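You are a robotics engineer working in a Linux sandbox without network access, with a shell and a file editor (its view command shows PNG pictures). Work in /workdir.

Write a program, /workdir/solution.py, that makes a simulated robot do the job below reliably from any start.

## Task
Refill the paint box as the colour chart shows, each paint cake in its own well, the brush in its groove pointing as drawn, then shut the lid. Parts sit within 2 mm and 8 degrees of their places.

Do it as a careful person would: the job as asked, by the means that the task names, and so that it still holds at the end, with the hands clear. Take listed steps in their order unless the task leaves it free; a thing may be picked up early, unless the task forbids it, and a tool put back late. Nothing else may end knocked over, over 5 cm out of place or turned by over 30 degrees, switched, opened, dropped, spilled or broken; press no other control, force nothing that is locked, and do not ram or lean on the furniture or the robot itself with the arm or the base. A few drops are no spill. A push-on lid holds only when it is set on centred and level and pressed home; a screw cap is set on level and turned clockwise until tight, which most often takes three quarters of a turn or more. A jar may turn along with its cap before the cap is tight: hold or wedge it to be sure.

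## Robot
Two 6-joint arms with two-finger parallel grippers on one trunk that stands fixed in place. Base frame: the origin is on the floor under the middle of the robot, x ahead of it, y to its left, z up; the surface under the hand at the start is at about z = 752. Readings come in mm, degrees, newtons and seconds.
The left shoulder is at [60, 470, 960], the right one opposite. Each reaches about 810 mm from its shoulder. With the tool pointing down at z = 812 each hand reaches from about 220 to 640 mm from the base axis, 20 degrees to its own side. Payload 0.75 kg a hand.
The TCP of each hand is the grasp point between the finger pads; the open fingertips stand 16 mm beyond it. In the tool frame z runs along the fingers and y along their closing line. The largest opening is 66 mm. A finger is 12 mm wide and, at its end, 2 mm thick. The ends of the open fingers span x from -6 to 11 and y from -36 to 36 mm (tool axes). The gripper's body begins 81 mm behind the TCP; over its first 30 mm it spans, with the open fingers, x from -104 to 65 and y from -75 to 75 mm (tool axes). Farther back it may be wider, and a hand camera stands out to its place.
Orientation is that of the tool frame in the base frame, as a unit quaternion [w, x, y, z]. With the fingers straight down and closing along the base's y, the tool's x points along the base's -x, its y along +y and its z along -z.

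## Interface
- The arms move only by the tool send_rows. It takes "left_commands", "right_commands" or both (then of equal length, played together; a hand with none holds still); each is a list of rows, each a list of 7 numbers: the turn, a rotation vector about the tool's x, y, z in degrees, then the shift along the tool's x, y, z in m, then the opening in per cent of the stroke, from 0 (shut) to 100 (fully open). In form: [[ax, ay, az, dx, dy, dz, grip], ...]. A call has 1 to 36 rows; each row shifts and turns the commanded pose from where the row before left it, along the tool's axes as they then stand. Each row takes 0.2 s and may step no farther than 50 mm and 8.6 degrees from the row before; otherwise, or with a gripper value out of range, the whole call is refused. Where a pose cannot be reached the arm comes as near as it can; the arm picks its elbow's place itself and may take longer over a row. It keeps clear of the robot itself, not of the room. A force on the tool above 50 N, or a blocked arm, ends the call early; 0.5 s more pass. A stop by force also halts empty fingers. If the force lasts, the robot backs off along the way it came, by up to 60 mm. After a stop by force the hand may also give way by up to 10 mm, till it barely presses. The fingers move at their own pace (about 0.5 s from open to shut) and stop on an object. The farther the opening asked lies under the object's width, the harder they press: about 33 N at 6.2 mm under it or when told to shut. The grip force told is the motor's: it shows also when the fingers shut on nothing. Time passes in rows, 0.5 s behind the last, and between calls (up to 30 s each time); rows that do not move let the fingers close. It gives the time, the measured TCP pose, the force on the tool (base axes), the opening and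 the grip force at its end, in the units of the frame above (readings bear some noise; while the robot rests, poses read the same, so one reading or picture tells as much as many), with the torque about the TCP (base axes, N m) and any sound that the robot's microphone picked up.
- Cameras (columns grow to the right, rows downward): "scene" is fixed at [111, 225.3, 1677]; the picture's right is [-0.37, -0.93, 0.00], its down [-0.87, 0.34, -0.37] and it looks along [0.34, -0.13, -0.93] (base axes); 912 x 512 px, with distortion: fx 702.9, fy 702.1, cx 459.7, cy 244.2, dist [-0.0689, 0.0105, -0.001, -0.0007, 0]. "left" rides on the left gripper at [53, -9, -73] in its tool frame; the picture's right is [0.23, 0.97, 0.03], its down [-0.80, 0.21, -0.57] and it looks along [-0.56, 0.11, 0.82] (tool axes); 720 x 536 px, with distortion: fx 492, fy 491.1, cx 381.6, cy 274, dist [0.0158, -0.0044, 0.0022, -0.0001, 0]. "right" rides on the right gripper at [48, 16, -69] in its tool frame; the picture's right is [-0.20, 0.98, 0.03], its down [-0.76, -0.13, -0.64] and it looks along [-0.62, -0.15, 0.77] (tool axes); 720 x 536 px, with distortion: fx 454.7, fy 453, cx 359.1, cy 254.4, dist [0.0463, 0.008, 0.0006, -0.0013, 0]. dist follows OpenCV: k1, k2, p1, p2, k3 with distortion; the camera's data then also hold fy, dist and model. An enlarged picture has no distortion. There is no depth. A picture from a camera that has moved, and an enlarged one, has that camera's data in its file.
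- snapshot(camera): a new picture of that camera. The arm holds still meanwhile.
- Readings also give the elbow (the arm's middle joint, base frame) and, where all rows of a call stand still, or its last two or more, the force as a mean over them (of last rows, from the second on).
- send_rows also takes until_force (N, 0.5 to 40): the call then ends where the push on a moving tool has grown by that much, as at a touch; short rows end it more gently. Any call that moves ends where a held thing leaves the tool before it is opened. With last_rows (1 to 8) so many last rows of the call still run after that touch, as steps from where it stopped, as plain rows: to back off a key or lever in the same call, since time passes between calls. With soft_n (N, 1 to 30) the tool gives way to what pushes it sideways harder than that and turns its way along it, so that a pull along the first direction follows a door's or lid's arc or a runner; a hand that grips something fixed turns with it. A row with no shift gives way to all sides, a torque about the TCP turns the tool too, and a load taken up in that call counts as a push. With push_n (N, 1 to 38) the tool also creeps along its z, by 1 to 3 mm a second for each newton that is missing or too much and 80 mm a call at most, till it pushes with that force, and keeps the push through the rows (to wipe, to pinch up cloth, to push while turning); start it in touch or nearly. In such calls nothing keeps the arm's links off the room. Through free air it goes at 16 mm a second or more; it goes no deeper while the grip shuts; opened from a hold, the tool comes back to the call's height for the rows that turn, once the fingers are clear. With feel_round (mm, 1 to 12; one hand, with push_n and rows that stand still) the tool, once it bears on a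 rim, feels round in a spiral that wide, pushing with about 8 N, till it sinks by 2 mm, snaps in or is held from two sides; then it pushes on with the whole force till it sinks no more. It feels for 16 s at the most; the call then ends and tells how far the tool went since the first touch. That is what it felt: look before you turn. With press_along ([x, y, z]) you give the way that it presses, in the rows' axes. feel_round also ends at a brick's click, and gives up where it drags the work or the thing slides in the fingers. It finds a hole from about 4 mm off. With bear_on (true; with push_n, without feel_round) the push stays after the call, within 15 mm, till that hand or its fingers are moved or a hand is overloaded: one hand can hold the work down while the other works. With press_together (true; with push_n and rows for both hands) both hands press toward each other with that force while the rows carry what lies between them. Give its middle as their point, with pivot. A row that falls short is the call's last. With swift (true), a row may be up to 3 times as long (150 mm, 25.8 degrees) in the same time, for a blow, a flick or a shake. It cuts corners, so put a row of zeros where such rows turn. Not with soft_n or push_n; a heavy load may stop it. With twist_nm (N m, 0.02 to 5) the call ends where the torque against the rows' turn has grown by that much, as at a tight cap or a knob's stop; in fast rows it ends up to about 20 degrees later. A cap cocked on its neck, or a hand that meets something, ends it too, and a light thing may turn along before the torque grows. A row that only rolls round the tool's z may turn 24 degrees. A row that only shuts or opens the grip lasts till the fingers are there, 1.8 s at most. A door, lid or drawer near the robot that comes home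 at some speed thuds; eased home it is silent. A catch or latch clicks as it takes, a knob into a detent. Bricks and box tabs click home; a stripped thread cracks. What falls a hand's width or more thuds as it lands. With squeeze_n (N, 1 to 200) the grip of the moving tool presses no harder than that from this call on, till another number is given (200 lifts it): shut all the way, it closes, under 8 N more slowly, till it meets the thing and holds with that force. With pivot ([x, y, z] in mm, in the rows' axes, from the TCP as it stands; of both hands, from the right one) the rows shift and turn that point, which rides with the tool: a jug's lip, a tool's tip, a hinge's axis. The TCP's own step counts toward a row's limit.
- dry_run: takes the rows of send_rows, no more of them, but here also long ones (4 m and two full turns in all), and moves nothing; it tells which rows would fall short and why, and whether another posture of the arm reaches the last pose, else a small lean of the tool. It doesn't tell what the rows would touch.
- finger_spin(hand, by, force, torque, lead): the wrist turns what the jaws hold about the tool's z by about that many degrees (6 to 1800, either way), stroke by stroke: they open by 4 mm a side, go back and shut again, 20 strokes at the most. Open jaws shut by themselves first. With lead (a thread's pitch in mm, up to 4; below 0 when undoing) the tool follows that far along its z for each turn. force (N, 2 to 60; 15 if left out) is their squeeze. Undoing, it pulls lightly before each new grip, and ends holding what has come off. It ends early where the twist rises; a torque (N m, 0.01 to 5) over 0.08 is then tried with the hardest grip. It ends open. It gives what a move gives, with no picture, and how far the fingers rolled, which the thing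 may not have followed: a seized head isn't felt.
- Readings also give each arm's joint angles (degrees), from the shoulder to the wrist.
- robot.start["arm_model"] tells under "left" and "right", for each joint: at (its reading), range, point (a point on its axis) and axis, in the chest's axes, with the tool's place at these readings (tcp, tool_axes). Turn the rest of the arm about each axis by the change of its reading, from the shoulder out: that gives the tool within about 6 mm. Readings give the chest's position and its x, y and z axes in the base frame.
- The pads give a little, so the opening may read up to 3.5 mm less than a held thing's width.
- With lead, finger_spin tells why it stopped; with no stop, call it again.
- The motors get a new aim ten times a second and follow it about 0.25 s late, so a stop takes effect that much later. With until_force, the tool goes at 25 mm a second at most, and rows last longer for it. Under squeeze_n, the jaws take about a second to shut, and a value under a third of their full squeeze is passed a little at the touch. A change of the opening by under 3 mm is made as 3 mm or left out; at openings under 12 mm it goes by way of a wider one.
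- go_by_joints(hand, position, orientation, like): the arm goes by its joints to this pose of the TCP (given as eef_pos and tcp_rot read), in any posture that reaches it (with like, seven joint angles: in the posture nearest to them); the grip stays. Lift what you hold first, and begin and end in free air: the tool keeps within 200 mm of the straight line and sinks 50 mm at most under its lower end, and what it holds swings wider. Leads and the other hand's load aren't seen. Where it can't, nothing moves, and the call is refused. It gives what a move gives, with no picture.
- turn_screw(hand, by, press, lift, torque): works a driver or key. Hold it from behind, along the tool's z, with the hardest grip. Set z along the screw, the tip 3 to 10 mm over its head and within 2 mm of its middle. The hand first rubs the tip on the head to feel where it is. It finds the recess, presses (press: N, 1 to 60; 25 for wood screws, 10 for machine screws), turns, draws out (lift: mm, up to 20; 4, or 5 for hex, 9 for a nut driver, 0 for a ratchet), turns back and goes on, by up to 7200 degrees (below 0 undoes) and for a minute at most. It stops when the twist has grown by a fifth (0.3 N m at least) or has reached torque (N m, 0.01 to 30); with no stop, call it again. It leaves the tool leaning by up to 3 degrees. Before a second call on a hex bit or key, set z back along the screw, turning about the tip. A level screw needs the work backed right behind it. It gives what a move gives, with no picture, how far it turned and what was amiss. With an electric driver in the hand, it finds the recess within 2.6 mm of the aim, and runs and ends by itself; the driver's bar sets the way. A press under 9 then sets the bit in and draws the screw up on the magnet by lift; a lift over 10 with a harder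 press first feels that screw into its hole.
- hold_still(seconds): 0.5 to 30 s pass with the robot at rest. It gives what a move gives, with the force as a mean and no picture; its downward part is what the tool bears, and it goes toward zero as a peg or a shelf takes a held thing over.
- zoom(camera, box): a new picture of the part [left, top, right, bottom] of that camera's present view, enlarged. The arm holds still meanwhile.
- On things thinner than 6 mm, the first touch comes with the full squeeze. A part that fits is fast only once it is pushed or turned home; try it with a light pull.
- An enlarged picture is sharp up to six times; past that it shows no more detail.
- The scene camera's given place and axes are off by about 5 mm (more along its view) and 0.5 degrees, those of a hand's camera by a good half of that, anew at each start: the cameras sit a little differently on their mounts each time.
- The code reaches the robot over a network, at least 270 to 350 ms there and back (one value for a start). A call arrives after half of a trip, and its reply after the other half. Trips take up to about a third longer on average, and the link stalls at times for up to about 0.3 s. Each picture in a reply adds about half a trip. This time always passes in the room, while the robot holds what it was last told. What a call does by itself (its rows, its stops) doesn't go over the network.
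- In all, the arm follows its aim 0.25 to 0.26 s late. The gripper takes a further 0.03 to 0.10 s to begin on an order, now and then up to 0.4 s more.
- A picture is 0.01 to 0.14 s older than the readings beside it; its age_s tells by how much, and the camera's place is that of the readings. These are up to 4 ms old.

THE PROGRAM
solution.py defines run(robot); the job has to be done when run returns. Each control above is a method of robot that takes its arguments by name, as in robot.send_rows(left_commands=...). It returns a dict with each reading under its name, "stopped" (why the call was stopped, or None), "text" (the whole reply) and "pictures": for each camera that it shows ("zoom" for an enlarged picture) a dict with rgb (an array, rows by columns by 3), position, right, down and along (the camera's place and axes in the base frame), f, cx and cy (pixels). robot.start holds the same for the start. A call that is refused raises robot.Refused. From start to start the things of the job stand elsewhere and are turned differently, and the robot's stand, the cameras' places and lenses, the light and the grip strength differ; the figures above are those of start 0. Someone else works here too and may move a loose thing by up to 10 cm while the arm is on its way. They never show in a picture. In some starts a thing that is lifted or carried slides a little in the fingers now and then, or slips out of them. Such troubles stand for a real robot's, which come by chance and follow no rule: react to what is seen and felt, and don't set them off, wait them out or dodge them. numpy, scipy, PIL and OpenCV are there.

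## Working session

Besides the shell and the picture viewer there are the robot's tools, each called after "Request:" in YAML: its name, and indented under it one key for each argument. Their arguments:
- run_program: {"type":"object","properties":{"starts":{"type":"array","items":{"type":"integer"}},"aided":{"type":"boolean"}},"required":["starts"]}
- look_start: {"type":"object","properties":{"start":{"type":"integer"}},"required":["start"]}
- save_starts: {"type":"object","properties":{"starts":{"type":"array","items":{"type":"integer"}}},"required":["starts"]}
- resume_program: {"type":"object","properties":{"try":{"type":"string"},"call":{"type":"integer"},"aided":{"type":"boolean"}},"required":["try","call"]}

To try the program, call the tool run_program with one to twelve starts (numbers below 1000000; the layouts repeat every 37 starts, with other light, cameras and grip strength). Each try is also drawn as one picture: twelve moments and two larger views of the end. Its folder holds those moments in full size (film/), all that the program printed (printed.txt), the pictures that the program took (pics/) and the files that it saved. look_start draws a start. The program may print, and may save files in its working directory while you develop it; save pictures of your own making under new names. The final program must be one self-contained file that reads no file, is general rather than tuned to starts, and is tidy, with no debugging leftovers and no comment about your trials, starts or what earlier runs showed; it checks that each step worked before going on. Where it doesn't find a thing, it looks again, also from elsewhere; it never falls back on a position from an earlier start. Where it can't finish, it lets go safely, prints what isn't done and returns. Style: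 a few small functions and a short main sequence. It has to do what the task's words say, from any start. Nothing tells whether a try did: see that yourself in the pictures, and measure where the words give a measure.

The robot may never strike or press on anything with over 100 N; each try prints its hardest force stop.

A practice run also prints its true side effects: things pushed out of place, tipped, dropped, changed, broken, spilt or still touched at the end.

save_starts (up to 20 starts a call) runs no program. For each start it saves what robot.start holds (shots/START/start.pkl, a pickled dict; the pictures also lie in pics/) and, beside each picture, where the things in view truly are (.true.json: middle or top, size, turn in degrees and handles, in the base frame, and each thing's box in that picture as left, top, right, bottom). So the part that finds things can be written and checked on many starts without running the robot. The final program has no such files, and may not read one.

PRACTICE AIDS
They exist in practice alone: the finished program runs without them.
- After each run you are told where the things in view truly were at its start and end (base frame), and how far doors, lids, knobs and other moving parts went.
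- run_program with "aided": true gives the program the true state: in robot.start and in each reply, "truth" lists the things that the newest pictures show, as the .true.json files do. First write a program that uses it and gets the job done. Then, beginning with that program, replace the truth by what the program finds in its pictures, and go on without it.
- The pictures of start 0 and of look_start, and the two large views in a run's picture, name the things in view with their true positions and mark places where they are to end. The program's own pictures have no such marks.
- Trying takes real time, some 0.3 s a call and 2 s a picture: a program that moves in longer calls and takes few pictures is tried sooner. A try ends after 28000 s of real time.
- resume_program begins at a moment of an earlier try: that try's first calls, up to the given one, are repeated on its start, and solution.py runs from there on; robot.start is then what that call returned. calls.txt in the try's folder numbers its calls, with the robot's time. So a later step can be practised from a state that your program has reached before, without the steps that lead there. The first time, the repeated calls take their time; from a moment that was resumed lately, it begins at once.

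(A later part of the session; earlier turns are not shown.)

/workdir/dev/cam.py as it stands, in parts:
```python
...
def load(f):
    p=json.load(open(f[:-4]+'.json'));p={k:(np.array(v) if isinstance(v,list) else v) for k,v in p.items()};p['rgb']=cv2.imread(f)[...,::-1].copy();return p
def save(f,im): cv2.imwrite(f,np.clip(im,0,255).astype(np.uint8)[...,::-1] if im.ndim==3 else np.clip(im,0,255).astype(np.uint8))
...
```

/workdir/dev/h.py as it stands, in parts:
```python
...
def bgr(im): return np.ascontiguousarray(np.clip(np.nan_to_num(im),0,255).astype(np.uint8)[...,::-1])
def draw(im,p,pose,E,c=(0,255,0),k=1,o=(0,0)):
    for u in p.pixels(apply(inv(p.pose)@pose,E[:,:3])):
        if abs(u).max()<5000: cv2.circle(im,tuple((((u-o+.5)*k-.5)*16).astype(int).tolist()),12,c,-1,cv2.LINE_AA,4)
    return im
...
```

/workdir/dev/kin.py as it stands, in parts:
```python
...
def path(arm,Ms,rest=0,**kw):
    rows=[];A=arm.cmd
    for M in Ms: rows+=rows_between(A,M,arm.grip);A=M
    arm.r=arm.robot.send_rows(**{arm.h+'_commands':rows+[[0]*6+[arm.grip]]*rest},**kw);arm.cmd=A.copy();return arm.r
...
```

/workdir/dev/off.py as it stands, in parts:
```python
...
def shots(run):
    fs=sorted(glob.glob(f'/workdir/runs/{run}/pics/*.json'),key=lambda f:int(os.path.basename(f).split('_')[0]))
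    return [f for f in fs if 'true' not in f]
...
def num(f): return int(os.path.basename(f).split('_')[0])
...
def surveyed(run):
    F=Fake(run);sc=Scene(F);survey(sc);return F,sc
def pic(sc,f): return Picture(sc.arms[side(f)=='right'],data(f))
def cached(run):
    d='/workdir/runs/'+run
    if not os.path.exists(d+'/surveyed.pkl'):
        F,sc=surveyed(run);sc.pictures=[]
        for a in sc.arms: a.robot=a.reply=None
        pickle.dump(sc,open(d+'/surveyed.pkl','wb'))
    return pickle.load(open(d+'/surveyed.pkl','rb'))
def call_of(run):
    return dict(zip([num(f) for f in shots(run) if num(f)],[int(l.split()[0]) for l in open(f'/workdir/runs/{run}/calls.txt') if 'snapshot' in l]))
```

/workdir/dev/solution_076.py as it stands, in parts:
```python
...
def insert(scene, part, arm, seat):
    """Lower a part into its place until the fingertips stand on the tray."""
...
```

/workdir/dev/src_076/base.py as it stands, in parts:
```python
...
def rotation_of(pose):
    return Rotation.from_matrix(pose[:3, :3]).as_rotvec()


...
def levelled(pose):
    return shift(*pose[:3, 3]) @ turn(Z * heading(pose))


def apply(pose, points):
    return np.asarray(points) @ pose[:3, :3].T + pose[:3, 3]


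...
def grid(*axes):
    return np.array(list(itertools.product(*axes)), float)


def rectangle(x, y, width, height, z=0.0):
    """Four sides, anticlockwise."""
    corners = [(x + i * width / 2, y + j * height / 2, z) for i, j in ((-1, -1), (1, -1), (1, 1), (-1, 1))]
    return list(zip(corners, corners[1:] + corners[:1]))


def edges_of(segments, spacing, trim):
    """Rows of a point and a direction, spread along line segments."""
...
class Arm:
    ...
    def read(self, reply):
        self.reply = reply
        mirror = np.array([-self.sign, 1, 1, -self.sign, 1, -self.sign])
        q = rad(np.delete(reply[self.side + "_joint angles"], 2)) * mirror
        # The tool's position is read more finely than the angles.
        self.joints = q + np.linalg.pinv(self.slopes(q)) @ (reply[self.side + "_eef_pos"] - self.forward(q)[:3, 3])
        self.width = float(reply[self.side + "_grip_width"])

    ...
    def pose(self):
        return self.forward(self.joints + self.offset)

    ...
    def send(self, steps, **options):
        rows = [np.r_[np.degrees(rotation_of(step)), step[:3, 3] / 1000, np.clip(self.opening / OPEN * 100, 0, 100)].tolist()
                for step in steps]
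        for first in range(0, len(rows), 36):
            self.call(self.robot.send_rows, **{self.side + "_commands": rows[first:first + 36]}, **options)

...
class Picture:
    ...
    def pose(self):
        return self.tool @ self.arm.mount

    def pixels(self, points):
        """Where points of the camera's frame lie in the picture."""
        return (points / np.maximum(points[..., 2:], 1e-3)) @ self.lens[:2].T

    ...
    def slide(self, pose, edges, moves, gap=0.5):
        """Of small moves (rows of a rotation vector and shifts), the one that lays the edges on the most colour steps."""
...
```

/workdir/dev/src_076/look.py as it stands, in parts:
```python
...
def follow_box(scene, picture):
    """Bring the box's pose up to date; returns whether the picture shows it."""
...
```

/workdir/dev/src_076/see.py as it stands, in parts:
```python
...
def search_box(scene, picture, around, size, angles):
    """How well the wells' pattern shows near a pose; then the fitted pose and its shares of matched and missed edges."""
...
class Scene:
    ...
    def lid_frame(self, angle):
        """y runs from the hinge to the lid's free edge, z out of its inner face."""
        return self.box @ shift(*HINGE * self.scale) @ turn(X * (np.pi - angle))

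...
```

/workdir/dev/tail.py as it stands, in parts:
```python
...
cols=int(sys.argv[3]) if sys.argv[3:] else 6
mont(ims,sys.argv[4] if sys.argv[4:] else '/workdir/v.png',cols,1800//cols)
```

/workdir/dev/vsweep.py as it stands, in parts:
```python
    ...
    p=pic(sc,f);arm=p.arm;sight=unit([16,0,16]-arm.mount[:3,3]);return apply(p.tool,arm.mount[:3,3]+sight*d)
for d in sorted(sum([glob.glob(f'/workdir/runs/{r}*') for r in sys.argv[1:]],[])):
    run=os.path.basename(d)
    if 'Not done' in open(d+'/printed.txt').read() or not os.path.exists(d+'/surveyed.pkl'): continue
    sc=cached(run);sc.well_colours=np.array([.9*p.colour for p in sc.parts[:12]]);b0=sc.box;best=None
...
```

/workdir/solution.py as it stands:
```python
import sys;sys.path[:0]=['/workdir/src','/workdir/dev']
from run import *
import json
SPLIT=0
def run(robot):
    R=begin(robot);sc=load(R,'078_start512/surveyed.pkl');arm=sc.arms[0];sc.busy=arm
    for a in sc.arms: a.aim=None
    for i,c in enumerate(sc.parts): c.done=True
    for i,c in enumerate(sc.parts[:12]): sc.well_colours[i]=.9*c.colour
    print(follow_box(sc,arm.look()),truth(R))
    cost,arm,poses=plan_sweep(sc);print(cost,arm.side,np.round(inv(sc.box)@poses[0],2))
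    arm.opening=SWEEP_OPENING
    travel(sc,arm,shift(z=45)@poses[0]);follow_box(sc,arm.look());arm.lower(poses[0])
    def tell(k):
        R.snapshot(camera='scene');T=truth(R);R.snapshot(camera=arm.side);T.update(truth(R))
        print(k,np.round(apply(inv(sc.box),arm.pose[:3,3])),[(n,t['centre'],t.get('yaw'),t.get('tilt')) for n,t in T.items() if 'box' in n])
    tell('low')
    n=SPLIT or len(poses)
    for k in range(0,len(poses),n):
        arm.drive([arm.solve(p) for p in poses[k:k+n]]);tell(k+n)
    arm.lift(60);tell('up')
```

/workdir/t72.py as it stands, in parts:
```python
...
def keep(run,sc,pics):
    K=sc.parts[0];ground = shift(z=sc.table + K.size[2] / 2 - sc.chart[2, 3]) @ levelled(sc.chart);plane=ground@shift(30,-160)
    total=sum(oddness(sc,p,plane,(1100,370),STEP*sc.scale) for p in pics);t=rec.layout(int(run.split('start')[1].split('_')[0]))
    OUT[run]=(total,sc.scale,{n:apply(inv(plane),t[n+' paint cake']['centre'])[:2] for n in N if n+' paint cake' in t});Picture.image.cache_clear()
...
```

Request:
resume_program:
  try: "078_start512"
  call: 809
  aided: true

```text
start 512: the program ran to its end; ended at 1650 s after 14 calls; force stops 0; side effects: none; picture: runs/081_start512/film.png
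truly, at the start (base frame, mm): watercolour paint box middle [458.0, 267.0, 767.0], turned 173.0 degrees; light green paint cake middle [412.0, -82.0, 762.0], turned -70.0 degrees; white paint cake middle [570.0, -109.0, 762.0], turned 179.0 degrees; dark green paint cake middle [478.0, -144.0, 762.0], turned -92.0 degrees; yellow paint cake middle [484.0, 104.0, 762.0], turned 4.0 degrees; ochre paint cake middle [490.0, -41.0, 762.0], turned 47.0 degrees; scarlet paint cake middle [407.0, 66.0, 762.0], turned 147.0 degrees; light brown paint cake middle [537.0, 49.0, 762.0], turned 98.0 degrees; crimson paint cake middle [424.0, -131.0, 762.0], turned -113.0 degrees; dark brown paint cake middle [448.0, 31.0, 762.0], turned -8.0 degrees; bright blue paint cake middle [491.0, -90.0, 762.0], turned 77.0 degrees; black paint cake middle [534.0, -95.0, 762.0], turned -151.0 degrees; dark blue paint cake middle [564.0, -45.0, 762.0], turned 123.0 degrees; paint box lid middle [468.0, 341.0, 814.0], turned to 122.0 degrees (shut 0.0, open 122.0); colour chart middle [672.0, 198.0, 893.0], turned -89.0 degrees; felt pen middle [719.0, 444.0, 765.0], turned -91.0 degrees
truly, at the end (base frame, mm): watercolour paint box middle [459.0, 258.0, 767.0], turned 173.0 degrees; paint box lid middle [459.0, 256.0, 782.0], turned to 2.2 degrees (shut 0.0, open 122.0); colour chart middle [672.0, 198.0, 893.0], turned -89.0 degrees; felt pen middle [719.0, 444.0, 765.0], turned -91.0 degrees; pencil middle [734.0, 488.0, 763.0], turned -7.0 degrees; felt pen cap middle [766.0, 443.0, 765.0], turned -91.0 degrees; bauble card middle [654.0, 588.0, 758.0], turned -78.0 degrees
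truly, parts that move: paint box lid turns from 0 (shut) to 122 (open) degrees: 122 at the start, 2.2 to 122 on the way, 2.2 at the end
: [765.0, 773.0]}, 'ochre paint cake': {'name': 'ochre paint cake', 'centre': [447.0, 247.0, 769.0], 'size': [12.0, 29.0, 8.0], 'yaw': 173.0, 'tilt': 0, 'foot_top_z': [765.0, 773.0]}, 'scarlet paint cake': {'name': 'scarlet paint cake', 'centre': [451.0, 279.0, 769.0], 'size': [12.0, 29.0, 8.0], 'yaw': 173.0, 'tilt': 0, 'foot_top_z': [765.0, 773.0]}, 'light brown paint cake': {'name': 'light brown paint cake', 'centre': [468.0, 245.0, 769.0], 'size': [12.0, 29.0, 8.0], 'yaw': 173.0, 'tilt': 0, 'foot_top_z': [765.0, 773.0]}, 'crimson paint cake': {'name': 'crimson paint cake', 'centre': [472.0, 277.0, 769.0], 'size': [12.0, 29.0, 8.0], 'yaw': 174.0, 'tilt': 0, 'foot_top_z': [765.0, 773.0]}, 'dark brown paint cake': {'name': 'dark brown paint cake', 'centre': [488.0, 241.0, 769.0], 'size': [12.0, 29.0, 8.0], 'yaw': -7.0, 'tilt': 0, 'foot_top_z': [765.0, 773.0]}, 'bright blue paint cake': {'name': 'bright blue paint cake', 'centre': [492.0, 275.0, 769.0], 'size': [12.0, 29.0, 8.0], 'yaw': -7.0, 'tilt': 0, 'foot_top_z': [765.0, 773.0]}, 'black paint cake': {'name': 'black paint cake', 'centre': [508.0, 239.0, 769.0], 'size': [12.0, 29.0, 8.0], 'yaw': -7.0, 'tilt': 0, 'foot_top_z': [765.0, 773.0]}, 'dark blue paint cake': {'name': 'dark blue paint cake', 'centre': [512.0, 271.0, 769.0], 'size': [12.0, 29.0, 8.0], 'yaw': -7.0, 'tilt': 0, 'foot_top_z': [765.0, 773.0]}, 'pocket paintbrush': {'name': 'pocket paintbrush', 'centre': [455.0, 225.0, 772.0], 'size': [84.0, 5.0, 5.0], 'yaw': 172.0, 'tilt': 0, 'foot_top_z': [769.0, 775.0]}, 'paint box lid': {'name': 'paint box lid', 'centre': [467.0, 317.0, 822.0], 'handles': [[467.0, 321.0, 866.0]], 'moves':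 'turns', 'axis': [-0.99, 0.13, 0.0], 'pivot': [465.0, 303.0, 775.0], 'now': 100.5, 'shut_open': [0.0, 122.0]}, 'colour chart': {'name': 'colour chart', 'centre': [672.0, 198.0, 893.0], 'size': [420.0, 173.0, 265.0], 'yaw': -89.0, 'tilt': 0, 'foot_top_z': [760.0, 1026.0]}}
0.04000000000000001 left [[-1.00  0.00  0.00  2.80]
 [ 0.00  1.00 -0.00 85.32]
 [-0.00  0.00 -1.00 76.99]
 [ 0.00  0.00  0.00  1.00]]
low [ 3.00 84.00 78.00] [('watercolour paint box', [459.0, 258.0, 767.0], 173.0, 0), ('paint box lid', [466.0, 312.0, 823.0], None, None)]
48 [  2.00 -30.00  38.00] [('watercolour paint box', [459.0, 258.0, 767.0], 173.0, 0), ('paint box lid', [459.0, 256.0, 782.0], None, None)]
up [  2.00 -31.00  98.00] [('watercolour paint box', [459.0, 258.0, 767.0], 173.0, 0), ('paint box lid', [459.0, 256.0, 782.0], None, None)]
```

```bash
cd /workdir && cp dev/solution_076.py solution.py && grep -n "\.lid\b" solution.py; python - <<'E'
import glob,json,collections
c=collections.Counter()
for d in glob.glob('shots/*'):
    v=None
    for f in glob.glob(d+'/pics/*.true.json'):
        for t in json.load(open(f))['things']:
            if t['name']=='paint box lid': v=(t.get('now'),tuple(t.get('shut_open',())))
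    c[v]+=1
print(c)
import sys;sys.path.insert(0,'dev')
from off import *
print({k:v for k,v in call_of('078_start512').items() if k>760})
from PIL import Image, ImageDraw
fs=['runs/078_start512/pics/%d_left.png'%n for n in (770,772,775,782,784,786,793,795,809,817,819,821,824,829,853,870)]
out=Image.new('RGB',(4*450,4*335))
for i,f in enumerate(fs):
    im=Image.open(f).convert('RGB').resize((450,335))
    j=json.load(open(f[:-4]+'.json'))
    d=ImageDraw.Draw(im); d.text((4,4),f.split('/')[-1]+' '+str(j.get('position')),fill=(255,255,0))
    out.paste(im,((i%4)*450,(i//4)*335))
out.save('v512c.png')
E
sed -n 333,488p solution.py
```

```text
808:        self.scale, self.lid = 1.0, rad(122)
834:        return [Block(self.lid_frame(self.lid), *np.array(limits) * self.scale) for limits in LID]
883:    return blocks + scene.lid_blocks() if with_lid and scene.lid and scene.box is not None else blocks
1724:                scene.lid = 0.0
Counter({(122.0, (0.0, 122.0)): 132, None: 1})
{770: 712, 772: 714, 775: 717, 782: 724, 784: 726, 786: 728, 793: 735, 795: 737, 809: 750, 817: 758, 819: 760, 821: 762, 824: 765, 829: 770, 840: 780, 842: 782, 845: 785, 850: 790, 853: 793, 855: 795, 860: 800, 862: 802, 867: 807, 870: 810, 873: 812, 879: 818, 886: 825}
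def camera_pose(data):
    axes = Rotation.from_matrix(np.c_[data["right"], data["down"], data["along"]])
    return motion(np.r_[axes.as_rotvec(), data["position"]])


def smooth(image, sigma):
    """Gaussian blur that passes over hidden (NaN) pixels and keeps them hidden."""
    seen = np.isfinite(image).astype(np.float32)
    return cv2.GaussianBlur(np.nan_to_num(image), (0, 0), sigma) / (cv2.GaussianBlur(seen, (0, 0), sigma) + 1e-6) + 0 * image


class Picture:
    """An undistorted hand camera picture. What the fingers hide reads as NaN."""

    def __init__(self, arm, data):
        self.arm, self.width = arm, arm.width
        self.joints = arm.solve(camera_pose(data) @ inv(arm.given_mount))
        self.f = data["f"]
        self.lens = np.array([[data["f"], 0, data["cx"]], [0, data.get("fy", data["f"]), data["cy"]], [0, 0, 1.0]])
        maps = cv2.initUndistortRectifyMap(self.lens, np.array(data.get("dist", np.zeros(5)), float), None, self.lens,
                                           data["rgb"].shape[1::-1], cv2.CV_32FC1)
        self.rgb = cv2.remap(data["rgb"], *maps, cv2.INTER_CUBIC, borderMode=cv2.BORDER_REPLICATE)
        self.hide_fingers()
        if len(arm.load):
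            self.hide(apply(inv(arm.mount), arm.load))

    @property
    def tool(self):
        return self.arm.forward(self.joints + self.arm.offset)

    @property
    def pose(self):
        return self.tool @ self.arm.mount

    def pixels(self, points):
        """Where points of the camera's frame lie in the picture."""
        return (points / np.maximum(points[..., 2:], 1e-3)) @ self.lens[:2].T

    def hide(self, points, margin=5):
        hull = cv2.convexHull(np.clip(self.pixels(points), -9999, 9999).round().astype(np.int32))
        cv2.fillConvexPoly(self.hidden, hull, 1)
        cv2.polylines(self.hidden, [hull], True, 1, margin)
        self.image.cache_clear()

    def hide_fingers(self):
        self.hidden = np.zeros(self.rgb.shape[:2], np.uint8)
        for side in (1, -1):
            sections = apply(inv(self.arm.mount), finger_sections(self.width, side))
            for pair in zip(sections, sections[1:]):
                self.hide(np.vstack(pair))

    def hues(self):
        """The same picture without its light and shade."""
        other, logs = copy.copy(self), np.log(cv2.GaussianBlur(np.float32(self.rgb), (0, 0), 0.6) + 6)
        other.rgb = 128 + 100 * (logs - logs.mean(2, keepdims=True))
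        return other

    @functools.lru_cache(maxsize=6)
    def image(self, blur):
        image = cv2.GaussianBlur(self.rgb.astype(np.float32), (0, 0), blur)
        image[self.hidden > 0] = np.nan
        return image

    def at(self, pixels, blur=0.7):
        where = np.clip(pixels, -9, 9999).astype(np.float32).reshape(-1, pixels.shape[-2], 2)
        colours = cv2.remap(self.image(blur), where, None, cv2.INTER_LINEAR, borderValue=(np.nan,) * 3)
        return colours.reshape(*pixels.shape[:-1], 3)

    def colours(self, pose, points, blur=1.5):
        return self.at(self.pixels(apply(inv(self.pose) @ pose, points)), blur)

    def flat(self, plane, size, step):
        """The x-y plane of a pose seen square on, with its origin in the middle."""
        w, h = int(size[0] / step), int(size[1] / step)
        to_camera = (inv(self.pose) @ plane)[:3, [0, 1, 3]] @ [[step, 0, step * (1 - w) / 2], [0, step, step * (1 - h) / 2], [0, 0, 1]]
        flat = cv2.warpPerspective(self.image(0.7 if step < 2 else 1.5), self.lens @ to_camera, (w, h),
                                   flags=cv2.INTER_LINEAR | cv2.WARP_INVERSE_MAP, borderValue=(np.nan,) * 3)
        flat[np.add.outer(np.arange(h) * to_camera[2, 1], np.arange(w) * to_camera[2, 0]) + to_camera[2, 2] < 20] = np.nan
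        return flat

    def find_edges(self, view, edges, reach, signed):
        """Search across each model edge for the steepest step (from dark on its left to light, if signed)."""
        points = apply(view, edges[:, :3])
        start = self.pixels(points)
        across = unit(self.pixels(apply(view, edges[:, :3] + 0.1 * edges[:, 3:])) - start)[:, ::-1] * [-1, 1]
        span = np.maximum(reach * self.f / np.maximum(points[:, 2], 20), 2.5)
        offsets = np.linspace(-1, 1, 31) * span[:, None]
        profile = self.at(start[:, None] + across[:, None] * offsets[..., None], 0.7 if np.median(span) < 12 else 1.5)
        slope = np.gradient(profile, axis=1) / (span[:, None, None] / 15)
        slope = slope.mean(2) if signed else np.sqrt((slope**2).mean(2))
        seen = np.isfinite(slope).all(1)
        slope = gaussian_filter1d(np.nan_to_num(slope), np.clip(8 / np.median(span), 0.6, 3), axis=1)
        peak = slope.argmax(1)
        found = seen & (peak > 0) & (peak < 30) & (slope.max(1) > 2)
        rows, peak = np.arange(len(peak)), np.clip(peak, 1, 29)
        a, b, c = slope[rows, peak - 1], slope[rows, peak], slope[rows, peak + 1]
        offset = offsets[rows, peak] + span / 15 * np.clip((a - c) / (2 * (a - 2 * b + c) - 1e-9), -1, 1)
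        return start + across * offset[:, None], across, seen, found

    def slide(self, pose, edges, moves, gap=0.5):
        """Of small moves (rows of a rotation vector and shifts), the one that lays the edges on the most colour steps."""
        view = inv(self.pose) @ pose
        start = self.pixels(apply(view, edges[:, :3]))
        across = unit(self.pixels(apply(view, edges[:, :3] + 0.1 * edges[:, 3:])) - start)[:, ::-1] * [-1, 1]
        across *= max(1, gap * self.f / max(view[2, 3], 20))
        points = edges[:, :3] @ Rotation.from_rotvec(-moves[:, :3]).as_matrix() + moves[:, None, 3:]
        pixels = self.pixels(apply(view, points))
        steps = norm(self.at(pixels + across) - self.at(pixels - across), axis=2)
        return pose @ motion(moves[np.nan_to_num(steps / (steps + 15), nan=0.4).sum(1).argmax()])

    def fit(self, pose, edges, reaches, freedom=(10, 10, 10, 50, 50, 50), signed=True, tolerance=0.7):
        """Fit a model's edges to the picture; freedom is how far it may turn (degrees) and shift.

        Returns the pose and the shares of the edges that match and that are in view but do not.
        """
        view, change = inv(self.pose) @ pose, np.zeros(6)
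        spread = np.r_[rad(freedom[:3]), freedom[3:]]
        scale = self.f / max(np.median(apply(view, edges[:, :3])[:, 2]), 20)
        for reach in reaches:
            pixels, across, seen, found = self.find_edges(view @ motion(change), edges, reach, signed)

            def misses(change):
                return ((self.pixels(apply(view @ motion(change), edges[found, :3])) - pixels[found]) * across[found]).sum(1)

            change = robust_fit(misses, change, spread, np.maximum(0.35, reach * scale * np.array([0.3, 0.2, 0.15, 0.1, 0.1])))
        matched = (abs(misses(change)) < tolerance).sum() / len(edges)
        return pose @ motion(change), matched, seen.mean() - matched


# ---------------------------------------------------------------- the things

# The box, at a well pitch of 20: x runs along the rows, y towards the hinge, z up from the tray.
WELLS = np.array([(20.0 * (column - 2.5), y) for y in (15.9, -15.9) for column in range(6)])
WELL = (13.38, 29.8)
TRAY_HEIGHT = 15.0
SHELL, INSIDE_RIM = ((-71.5, -50, -15), (71.5, 42, 3)), ((-66, -44, -15), (66, 37, 15))
HINGE = np.array([0, 41.3, 2.3])
LID = [((-71, 0, -6), (71, 90.4, 2)), ((-13, 87, 0), (13, 91.5, 6))]
STAINS = np.array([(45, 43, 42), (42, 37, 7), (44, 32, 29), (38, 22, 25), (25, 26, 33), (11, 22, 33),
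                   (17, 31, 14), (11, 18, 16), (40, 37, 30), (40, 34, 32), (34, 33, 32), (28, 28, 29)]) / 100
WELL_EDGES = edges_of([side for well in WELLS for side in rectangle(*well, *WELL)], 2.5, 2.5)
LID_EDGES = edges_of(rectangle(0, 45.2, 142, 90.4, -5.7), 4, 6)
CAKE, CAKE_ROUNDING = np.array([11.55, 27.0, 7.4]), 1.0
# The brush: x points to its tip. Handle, ferrule and hairs as (from x, to x), with the radius at each end.
BRUSH = [((-40.85, 2.3), (-0.7, 2.65)), ((-0.7, 2.65), (28.2, 1.7)), ((28.2, 1.7), (36.0, 1.4))]
GROOVE, GROOVE_DEPTH = np.array([-1.2, -37.55]), 4.3
STEP = 1.5
# The chart: x to the right, y up the sheet, from its middle.
SWATCHES = np.array([(62.2 * (column - 2.5), y) for y in (44.9, -48.0) for column in range(6)])
SWATCH = (37.55, 66.4)
CHART_LEAN, CHART_HEIGHT, DRAWN_BRUSH, TABLE_EDGE = rad(60.4), 135.3, -122.5, -292
CHART_EDGES = np.r_[edges_of([side for swatch in SWATCHES for side in rectangle(*swatch, *SWATCH)], 7, 5),
                    edges_of(rectangle(0, -25, 387, 228)[1::2], 6, 12)]
FINGER_OUTLINE = np.array([[(14.97, 17.66, -20), (7.74, 1.96, 16)], [(7.74, -0.08, 16), (-2.1, -0.08, 16)],
                           [(-2.1, -0.08, 16), (-16.73, 3.96, -25)]])
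```

View /workdir/v512c.png

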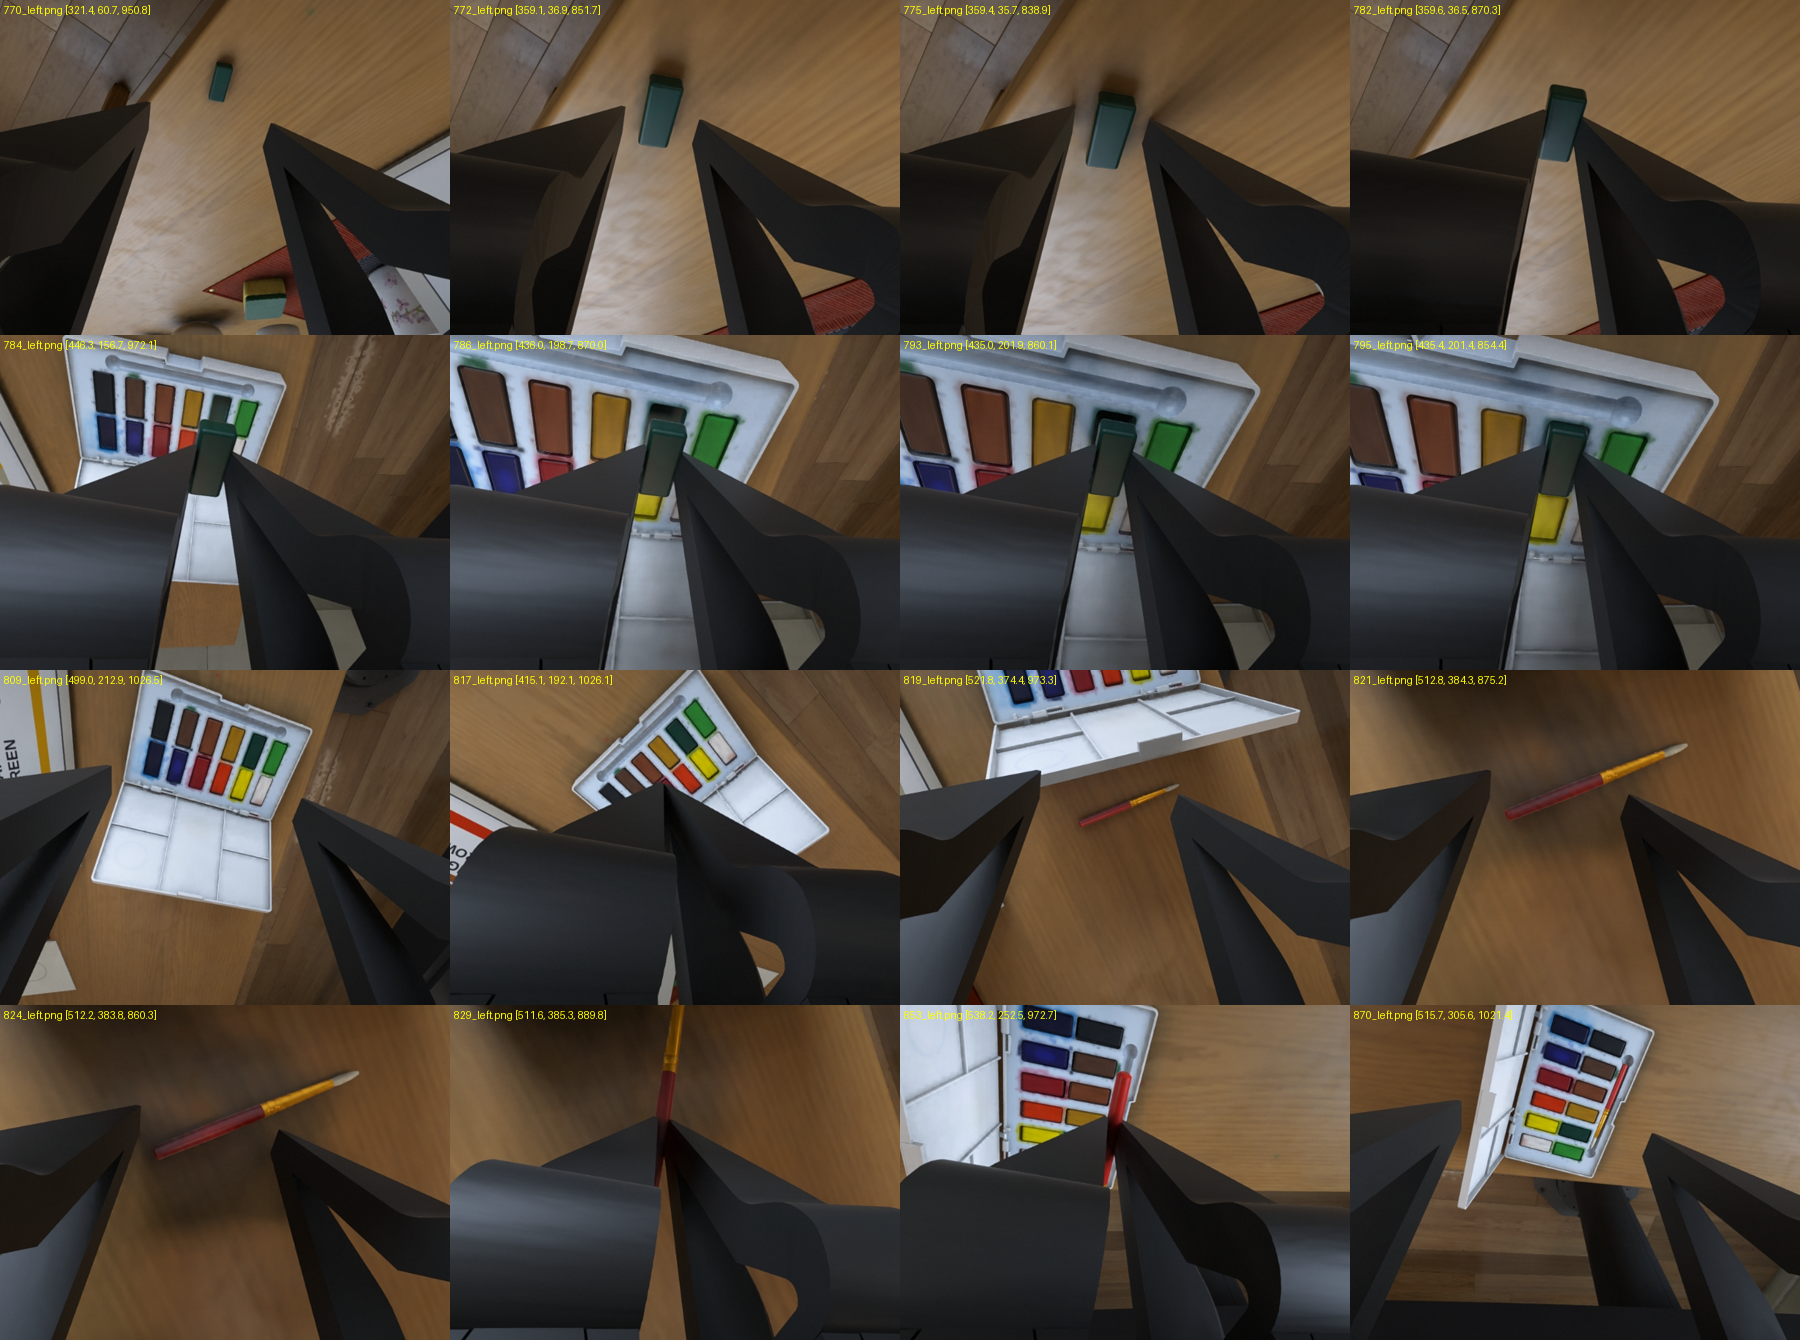

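```bash
cd /workdir && python - <<'E'
import sys;sys.path.insert(0,'dev')
from off import *
run='078_start512';sc=cached(run);sc.well_colours=np.array([.9*p.colour for p in sc.parts[:12]])
F={num(f):f for f in shots(run)}
print(follow_box(sc,pic(sc,F[817])),sc.box[:3,3],sc.scale)
p=pic(sc,F[829]);B=sc.parts[-1];print('handle',B.handle,B.size,B.skews)
T=inv(sc.box)@p.tool
for s in (1,-1): print('tip',apply(T,FINGERTIP+s*X*(B.size[0]/2-B.handle)))
print('fingertips',apply(T,FINGERTIP));print('lid edge',apply(inv(sc.box)@sc.lid_frame(sc.lid),np.array([0,90.4,-6])*sc.scale))
E
sed -n 622,680p solution.py
cat > solution.py <<'E'
def run(robot):
    pass
E
```

```text
  box [0.89 -4.13 0.61 0.36 0.66 -0.17] 0.54 0.46 0.07
  BOX SEARCH [0.88 -6.65 0.55 -0.02 0.79 -0.14] 0.68 0.32 0.07
True [453.07 270.57 772.58] 1.0223550688675007
handle -21.0 [82.81  5.42  5.42] (0, -15, 15, -30, 30, -45, 45, -60, 60)
tip [-4.94 68.16 48.55]
tip [ 39.25 165.10 -16.49]
fingertips [ 17.15 116.63  16.03]
lid edge [ 0.00 96.40 77.48]
class Cake:
    """A paint cake: x across it, y along it, z up. Its pose is None while its place is unknown."""

    angles, scores = rad(range(0, 180, 12)), staticmethod(cake_scores)
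    ways_round, skews, leans, highest_grip = (0, 180), (0, -14, 14, -28, 28), (0,), 5.3
    nudges, footprint = range(0, 360, 45), (10.5, 27)
    handle, bare = 0.0, 3.4  # where along x it is held, and how much of it stays below the fingertips
    play, slack = np.array([0.55, 0.7, 1.5]), np.array([0.7, 1.4])
    face, shown = grid(np.linspace(-0.25, 0.25, 5), np.linspace(-0.3, 0.3, 7), [0.5]), staticmethod(copy.copy)

    def __init__(self, scene, well):
        self.name, self.well, self.colour = f"paint cake {well + 1}", well, 1.1 * scene.palette[well]
        self.size = CAKE * scene.scale
        self.grips = [(0, self.size[1]), (90, self.size[0])]
        self.seat = shift(*WELLS[well] * scene.scale, self.size[2] / 2)
        self.pose, self.last_seen, self.looks, self.done = None, None, None, False

    def edges(self, eye):
        """The edges of the rounded block that show from an eye in its own frame."""
        half, rows = self.size / 2 - CAKE_ROUNDING, []
        for axis, i, j in itertools.product(range(3), (-1, 1), (-1, 1)):
            outward, way = np.roll([0, i, j], axis), np.eye(3)[axis]
            faces = (eye * outward > half).sum()
            if faces:
                bulge = outward if faces == 2 else np.cross(way, eye - half * outward)
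                middle = half * outward + unit(bulge) * np.sign(bulge @ outward) * CAKE_ROUNDING
                rows.append(edges_of([(middle - half * way, middle + half * way)], 1.0 * faces, 0.7))
        return np.vstack(rows)


class Brush:
    """The brush: x points to its tip."""

    name, angles, scores = "the brush", rad(range(0, 360, 5)), staticmethod(brush_scores)
    ways_round, skews, leans, highest_grip = (0,), (0, -15, 15, -30, 30, -45, 45, -60, 60), (0, -6, 6, -12, 12), 2.7
    nudges, footprint = (90, -90), (39, 4)
    handle, bare = -21.0, 0.0  # held in the middle, it would leave the fingers no room to open beside the box's catch
    play, slack = np.array([0.5, 0.7, 1.5]), np.array([0.45, 1.3])
    face, shown = grid(np.linspace(-0.4, -0.1, 7), [0], [0]), staticmethod(Picture.hues)
    colour = np.array([0.75, 0.2, 0.17])

    def __init__(self, scene, direction):
        self.scale, self.size = scene.scale, np.array([81, 5.3, 5.3]) * scene.scale
        self.grips = [(0, self.size[1]), (180, self.size[1])]
        self.seat = shift(*GROOVE * scene.scale, self.size[2] / 2) @ turn(Z * direction)
        self.pose, self.last_seen, self.looks, self.done = None, None, None, False

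    def edges(self, eye):
        side = unit(np.cross(X, eye))
        front = np.cross(side, X)
        flanks = [[X * x + sign * radius * side for x, radius in piece] for piece in BRUSH[:2] for sign in (-1, 1)]
        rings = [[X * x + radius * (0.93 * front + sign * 0.5 * side) for sign in (-1, 1)] for x, radius in BRUSH[1]]
        butt = X * BRUSH[0][0][0] + 1.7 * np.sign(eye[0] - BRUSH[0][0][0]) * front
        return np.r_[edges_of(flanks, 1.5, 2), edges_of(rings + [[butt - side, butt + side]], 0.3, 0)] * self.scale


def body(part, pose):
    return Block(pose, -part.size / 2, part.size / 2)
```

Request:
resume_program:
  try: "078_start512"
  call: 770

```text
start 512: the program ran to its end; ended at 1537 s after 0 calls; force stops 0; side effects: pocket brush is still touched; picture: runs/082_start512/film.png
truly, at the start (base frame, mm): watercolour paint box middle [458.0, 267.0, 767.0], turned 173.0 degrees; light green paint cake middle [412.0, -82.0, 762.0], turned -70.0 degrees; white paint cake middle [570.0, -109.0, 762.0], turned 179.0 degrees; dark green paint cake middle [478.0, -144.0, 762.0], turned -92.0 degrees; yellow paint cake middle [484.0, 104.0, 762.0], turned 4.0 degrees; ochre paint cake middle [490.0, -41.0, 762.0], turned 47.0 degrees; scarlet paint cake middle [407.0, 66.0, 762.0], turned 147.0 degrees; light brown paint cake middle [537.0, 49.0, 762.0], turned 98.0 degrees; crimson paint cake middle [424.0, -131.0, 762.0], turned -113.0 degrees; dark brown paint cake middle [448.0, 31.0, 762.0], turned -8.0 degrees; bright blue paint cake middle [491.0, -90.0, 762.0], turned 77.0 degrees; black paint cake middle [534.0, -95.0, 762.0], turned -151.0 degrees; dark blue paint cake middle [564.0, -45.0, 762.0], turned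 123.0 degrees; paint box lid middle [468.0, 341.0, 814.0], turned to 122.0 degrees (shut 0.0, open 122.0); colour chart middle [672.0, 198.0, 893.0], turned -89.0 degrees; felt pen middle [719.0, 444.0, 765.0], turned -91.0 degrees
truly, at the end (base frame, mm): watercolour paint box middle [459.0, 260.0, 767.0], turned 173.0 degrees; light green paint cake middle [407.0, 254.0, 769.0], turned -7.0 degrees; white paint cake middle [410.0, 285.0, 769.0], turned -7.0 degrees; dark green paint cake middle [427.0, 251.0, 769.0], turned -7.0 degrees; yellow paint cake middle [431.0, 283.0, 769.0], turned 173.0 degrees; ochre paint cake middle [447.0, 248.0, 769.0], turned 173.0 degrees; scarlet paint cake middle [451.0, 280.0, 769.0], turned 173.0 degrees; light brown paint cake middle [468.0, 246.0, 769.0], turned 173.0 degrees; crimson paint cake middle [472.0, 279.0, 769.0], turned 174.0 degrees; dark brown paint cake middle [488.0, 243.0, 769.0], turned -7.0 degrees; bright blue paint cake middle [492.0, 276.0, 769.0], turned -7.0 degrees; black paint cake middle [509.0, 240.0, 769.0], turned -7.0 degrees; dark blue paint cake middle [512.0, 272.0, 769.0], turned -7.0 degrees; pocket paintbrush middle [480.0, 359.0, 789.0], turned -122.0 degrees; paint box lid middle [469.0, 334.0, 814.0], turned to 122.0 degrees (shut 0.0, open 122.0); felt pen middle [719.0, 444.0, 765.0], turned -91.0 degrees
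truly, parts that move: paint box lid turns from 0 (shut) to 122 (open) degrees: 122 at the start, 122 to 122 on the way, 122 at the end
```

Request:
resume_program:
  try: "078_start512"
  call: 771

```text
start 512: the program ran to its end; ended at 1545 s after 0 calls; force stops 0; side effects: pocket brush is still touched; picture: runs/083_start512/film.png
truly, at the start (base frame, mm): watercolour paint box middle [458.0, 267.0, 767.0], turned 173.0 degrees; light green paint cake middle [412.0, -82.0, 762.0], turned -70.0 degrees; white paint cake middle [570.0, -109.0, 762.0], turned 179.0 degrees; dark green paint cake middle [478.0, -144.0, 762.0], turned -92.0 degrees; yellow paint cake middle [484.0, 104.0, 762.0], turned 4.0 degrees; ochre paint cake middle [490.0, -41.0, 762.0], turned 47.0 degrees; scarlet paint cake middle [407.0, 66.0, 762.0], turned 147.0 degrees; light brown paint cake middle [537.0, 49.0, 762.0], turned 98.0 degrees; crimson paint cake middle [424.0, -131.0, 762.0], turned -113.0 degrees; dark brown paint cake middle [448.0, 31.0, 762.0], turned -8.0 degrees; bright blue paint cake middle [491.0, -90.0, 762.0], turned 77.0 degrees; black paint cake middle [534.0, -95.0, 762.0], turned -151.0 degrees; dark blue paint cake middle [564.0, -45.0, 762.0], turned 123.0 degrees; paint box lid middle [468.0, 341.0, 814.0], turned to 122.0 degrees (shut 0.0, open 122.0); colour chart middle [672.0, 198.0, 893.0], turned -89.0 degrees; felt pen middle [719.0, 444.0, 765.0], turned -91.0 degrees
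truly, at the end (base frame, mm): watercolour paint box middle [459.0, 259.0, 767.0], turned 173.0 degrees; white paint cake middle [410.0, 285.0, 769.0], turned -7.0 degrees; yellow paint cake middle [431.0, 282.0, 769.0], turned 173.0 degrees; ochre paint cake middle [447.0, 248.0, 769.0], turned 173.0 degrees; scarlet paint cake middle [451.0, 280.0, 769.0], turned 173.0 degrees; light brown paint cake middle [468.0, 246.0, 769.0], turned 173.0 degrees; crimson paint cake middle [472.0, 278.0, 769.0], turned 174.0 degrees; dark brown paint cake middle [488.0, 242.0, 769.0], turned -7.0 degrees; bright blue paint cake middle [492.0, 276.0, 769.0], turned -7.0 degrees; black paint cake middle [508.0, 240.0, 769.0], turned -7.0 degrees; dark blue paint cake middle [512.0, 272.0, 769.0], turned -7.0 degrees; pocket paintbrush middle [448.0, 148.0, 879.0], turned 53.0 degrees; paint box lid middle [466.0, 316.0, 822.0], turned to 98.3 degrees (shut 0.0, open 122.0); colour chart middle [672.0, 198.0, 893.0], turned -89.0 degrees; felt pen middle [719.0, 444.0, 765.0], turned -91.0 degrees
truly, parts that move: paint box lid turns from 0 (shut) to 122 (open) degrees: 122 at the start, 98.3 to 122 on the way, 98.3 at the end
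```

```bash
cd /workdir && cp dev/solution_076.py solution.py
```

```text
(no output)
```

```bash
cd /workdir && diff -r src dev/src_076 -x __pycache__ && cat > dev/vlid.py <<'E'
from off import *
for m in(look,see,base): m.note=lambda *a:None
RIM=edges_of(rectangle(0,45.2,142,90.4,-5.7)+rectangle(0,45.2,142,90.4,1.5),4,6)
out=[]
for d in sorted(sum([glob.glob(f'/workdir/runs/{r}*') for r in sys.argv[1:]],[])):
    run=os.path.basename(d)
    if 'Not done' in open(d+'/printed.txt').read() or not os.path.exists(d+'/surveyed.pkl'): continue
    sc=cached(run);b0=sc.box;fs=shots(run)
    for f in fs[3:-2]:
        j=json.load(open(f))
        if j['position'][2]<940: continue
        p=pic(sc,f);u=p.pixels(apply(inv(p.pose),sc.box[:3,3]))
        if not(0<u[0]<720 and 0<u[1]<536): continue
        b,m,mi=p.fit(sc.box,WELL_EDGES*sc.scale,(4,2,1,.6),(1,1,5,20,20,20))
        if (m<.3 or mi>.5*m) and f in fs[-5:]:
            sc.well_colours=np.array([.9*q.colour for q in sc.parts[:12]]);_,b,m,mi=search_box(sc,p,levelled(b0),(420,380),range(-40,41,8))
        if m<.3 or mi>.5*m: continue
        sc.box=b;out.append((run,f,b,m))
    print(run,len(out),flush=True)
pickle.dump(out,open('/workdir/dev/lids.pkl','wb'))
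E
timeout 560 python dev/vlid.py 078 079 070; sed -n 71,90p solution.py; sed -n 1183,1230p solution.py
```

```text
070_start488 29
070_start489 55
070_start490 84
070_start492 116
070_start493 153
070_start494 183
070_start496 206
070_start498 255
070_start499 284
078_start512 306
078_start513 338
078_start514 375
078_start515 416
078_start516 487
078_start517 514
079_start518 547
079_start519 585
079_start520 612
079_start521 648
079_start522 681
079_start523 721
def grid(*axes):
    return np.array(list(itertools.product(*axes)), float)


def rectangle(x, y, width, height, z=0.0):
    """Four sides, anticlockwise."""
    corners = [(x + i * width / 2, y + j * height / 2, z) for i, j in ((-1, -1), (1, -1), (1, 1), (-1, 1))]
    return list(zip(corners, corners[1:] + corners[:1]))


def edges_of(segments, spacing, trim):
    """Rows of a point and a direction, spread along line segments."""
    rows = []
    for a, b in np.array(segments, float):
        length, way = norm(b - a), unit(b - a)
        count = max(2, int((length - 2 * trim) / spacing) + 1)
        rows += [np.r_[a + way * t, way] for t in np.linspace(trim, length - trim, count)]
    return np.array(rows)


def views(scene, arm, target, distances, slant=33):
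    """Pictures of a target from these distances, one by one and each from another side."""
    earlier = []
    for distance in distances:
        pose = viewpoint(scene, arm, target, distance, earlier, slant=slant)
        if pose is not None:
            travel(scene, arm, pose)
            earlier.append(pose)
            yield arm.look()


def study_chart(scene):
    """Read the chart, with further looks at it while some of it has not been seen."""
    for along in (-130, 130, 0, -60, 60):
        with contextlib.suppress(Trouble):
            return read_chart(scene, chart_sightings(scene, scene.pictures, False))
        target = apply(scene.chart, (along, 0, 20))
        scene.pictures += views(scene, nearest_arm(scene, target), target, (340, 280, 220), 70)
    return read_chart(scene, chart_sightings(scene, scene.pictures, True))


def survey(scene):
    """Find chart and box, and calibrate both arms on them."""
    left, right = scene.arms
    scene.busy = right
    scene.pictures = find_chart(scene, left) + find_chart(scene, right)
    scene.calibrate(chart_sightings(scene, scene.pictures, True))
    scene.pictures += scan(scene, right, [(140, -120), (140, -250), (320, -120), (320, -250)])
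    scene.pictures += scan(scene, left, [(-260, -130), (-260, -250), (-60, -130), (140, -120), (140, -250), (-60, -240)])
    for arm in scene.arms:
        calibrate_mount(arm, [p for p in scene.pictures if p.arm is arm])
    scene.calibrate(chart_sightings(scene, scene.pictures, True))
    scene.table = scene.chart[2, 3] - CHART_HEIGHT
    anywhere = shift(420, 170, scene.table + TRAY_HEIGHT)
    fits = [search_box(scene, picture, anywhere, (560, 700), range(0, 360, 10)) for picture in scene.pictures]
    _, scene.box, _, _ = max(fits, key=lambda fit: fit[2] - fit[0])
    scene.pictures += views(scene, left, scene.box[:3, 3], (280, 240, 200, 180))
    brush_direction = study_chart(scene)
    sightings = chart_sightings(scene, scene.pictures, False)
    for picture in scene.pictures:
        _, pose, matched, missed = search_box(scene, picture, levelled(scene.box), (230, 170), [0])
        if matched > 0.4 and missed < 0.7 * matched:
            sightings.append(("box", picture, inv(picture.pose) @ pose, matched))
    scene.calibrate(sightings)
    scene.table, scene.home = scene.box[2, 3] - TRAY_HEIGHT * scene.scale, scene.box[:2, 3]
    scene.parts = [Cake(scene, well) for well in range(12)] + [Brush(scene, brush_direction)]
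```

```bash
cd /workdir && cat > dev/vlid2.py <<'E'
from off import *
for m in(look,see,base): m.note=lambda *a:None
RIM=edges_of([s for z in (-5.7,1.5) for s in rectangle(0,45.2,142,90.4,z)[1:]],4,6)
res=[];last=None
for run,f,b,m in pickle.load(open('/workdir/dev/lids.pkl','rb')):
    if run!=last: sc=cached(run);last=run
    sc.box=b;p=pic(sc,f);E=RIM*sc.scale
    lid=sc.lid_frame(rad(122))
    q=p.slide(lid,E,grid(rad(range(-4,61,1)),*[[0]]*5),gap=1.5)
    a=122-np.degrees(rotation_of(inv(lid)@q)[0])
    fr=(1,.3,.3,.5,.5,.5)
    q2,m1,mi1=p.fit(q,E,(2,),fr,signed=False,tolerance=2)
    _,m0,mi0=p.fit(lid,E,(2,),fr,signed=False,tolerance=2)
    res.append((int(run[-3:]),num(f),p.width,a,m1,mi1,m0,mi0,norm(p.pose[:3,3]-b[:3,3])))
res=np.array(res);np.save('/workdir/dev/lids.npy',res)
print(np.unique(res[:,3].round(),return_counts=True))
print(res[res[:,3]<117])
o=res[(res[:,2]>60)&(res[:,8]<300)&(res[:,3]>=117)];print(len(o),np.percentile(o[:,4:8],(0,5,50,95),axis=0))
E
timeout 560 python dev/vlid2.py
```

```text
(array([ 62.00,  63.00,  64.00,  65.00,  66.00,  67.00,  68.00,  69.00,  70.00,  71.00,  72.00,  73.00,  74.00,  76.00,  77.00,  78.00,  79.00,  80.00,  81.00,  82.00,  86.00,  87.00,  88.00,  89.00,  90.00,  91.00,
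        93.00,  95.00,  96.00,  97.00,  99.00, 100.00, 101.00, 102.00, 104.00, 105.00, 107.00, 108.00, 109.00, 110.00, 111.00, 112.00, 113.00, 114.00, 115.00, 116.00, 117.00, 118.00, 119.00, 120.00, 121.00, 122.00,
       123.00, 124.00, 125.00, 126.00]), array([ 46,  25,  13,  11,   4,   4,   8,   3,   3,   3,   2,   3,   1,   3,   2,   1,   5,   3,   3,   1,   1,   1,   1,   2,   4,   2,   1,   1,   2,   2,   3,   4,   2,   1,   3,   1,   2,   2,   3,   7,   5,  10,
        11,   4,   7,   5,   5,  16,  21,  43, 137, 120,  41,  24,  25,  58]))
[[488.00 141.00  65.90 ...   0.12   0.59 207.51]
 [488.00 204.00  65.90 ...   0.13   0.60 221.83]
 [488.00 276.00  65.90 ...   0.05   0.64 218.00]
 ...
 [523.00 660.00  66.00 ...   0.15   0.65 238.91]
 [523.00 784.00  66.00 ...   0.12   0.75 229.18]
 [523.00 851.00  66.00 ...   0.14   0.86 259.79]]
234 [[0.00 0.00 0.00 0.00]
 [0.00 0.02 0.00 0.02]
 [0.24 0.31 0.22 0.34]
 [0.54 0.57 0.51 0.55]]
```

```bash
cd /workdir && cat > dev/vlid3.py <<'E'
from off import *
for m in(look,see,base): m.note=lambda *a:None
RIM=edges_of([s for z in (-5.7,1.5) for s in rectangle(0,45.2,142,90.4,z)[1:]],4,6)
L=pickle.load(open('/workdir/dev/lids.pkl','rb'));ims=[];keep=[]
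for run in sorted({l[0] for l in L}):
    sc=cached(run);fs=shots(run);_,f,b,m=[l for l in L if l[0]==run][-1]
    calls=open(f'/workdir/runs/{run}/calls.txt').read().split('\n');C=call_of(run)
    # the picture before the sweep: followed by five moves, the second of them long
    for k in range(len(fs)-1,len(fs)-9,-1):
        c=C[num(fs[k])];t=[float(l.split()[1]) for l in calls[c-1:c+3] if l]
        if len(t)==4 and t[2]-t[1]>6.5 and all('send_rows' in l for l in calls[c:c+3]): break
    sc.box=b;keep.append((run,fs[k-1],fs[k],b))
    for f in fs[k-1:k+1]:
        p=pic(sc,f);im=draw(bgr(p.rgb),p,sc.lid_frame(sc.lid),RIM*sc.scale,(0,0,255))
        for u in p.pixels(apply(inv(p.pose)@sc.lid_frame(sc.lid),RIM[:,:3]*sc.scale)):
            if abs(u).max()<5000: cv2.circle(im,tuple(u.astype(int).tolist()),3,(0,0,255),-1)
        im=cv2.resize(im,(300,223),interpolation=cv2.INTER_AREA);cv2.putText(im,run[9:]+' %d'%num(f),(3,15),0,.5,(0,255,255),1);ims.append(im)
pickle.dump(keep,open('/workdir/dev/lids2.pkl','wb'))
ims+=[0*ims[0]]*(-len(ims)%6);cv2.imwrite('/workdir/v.png',np.vstack([np.hstack(ims[i:i+6]) for i in range(0,len(ims),6)]))
E
timeout 560 python dev/vlid3.py
```

```text
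(no output)
```

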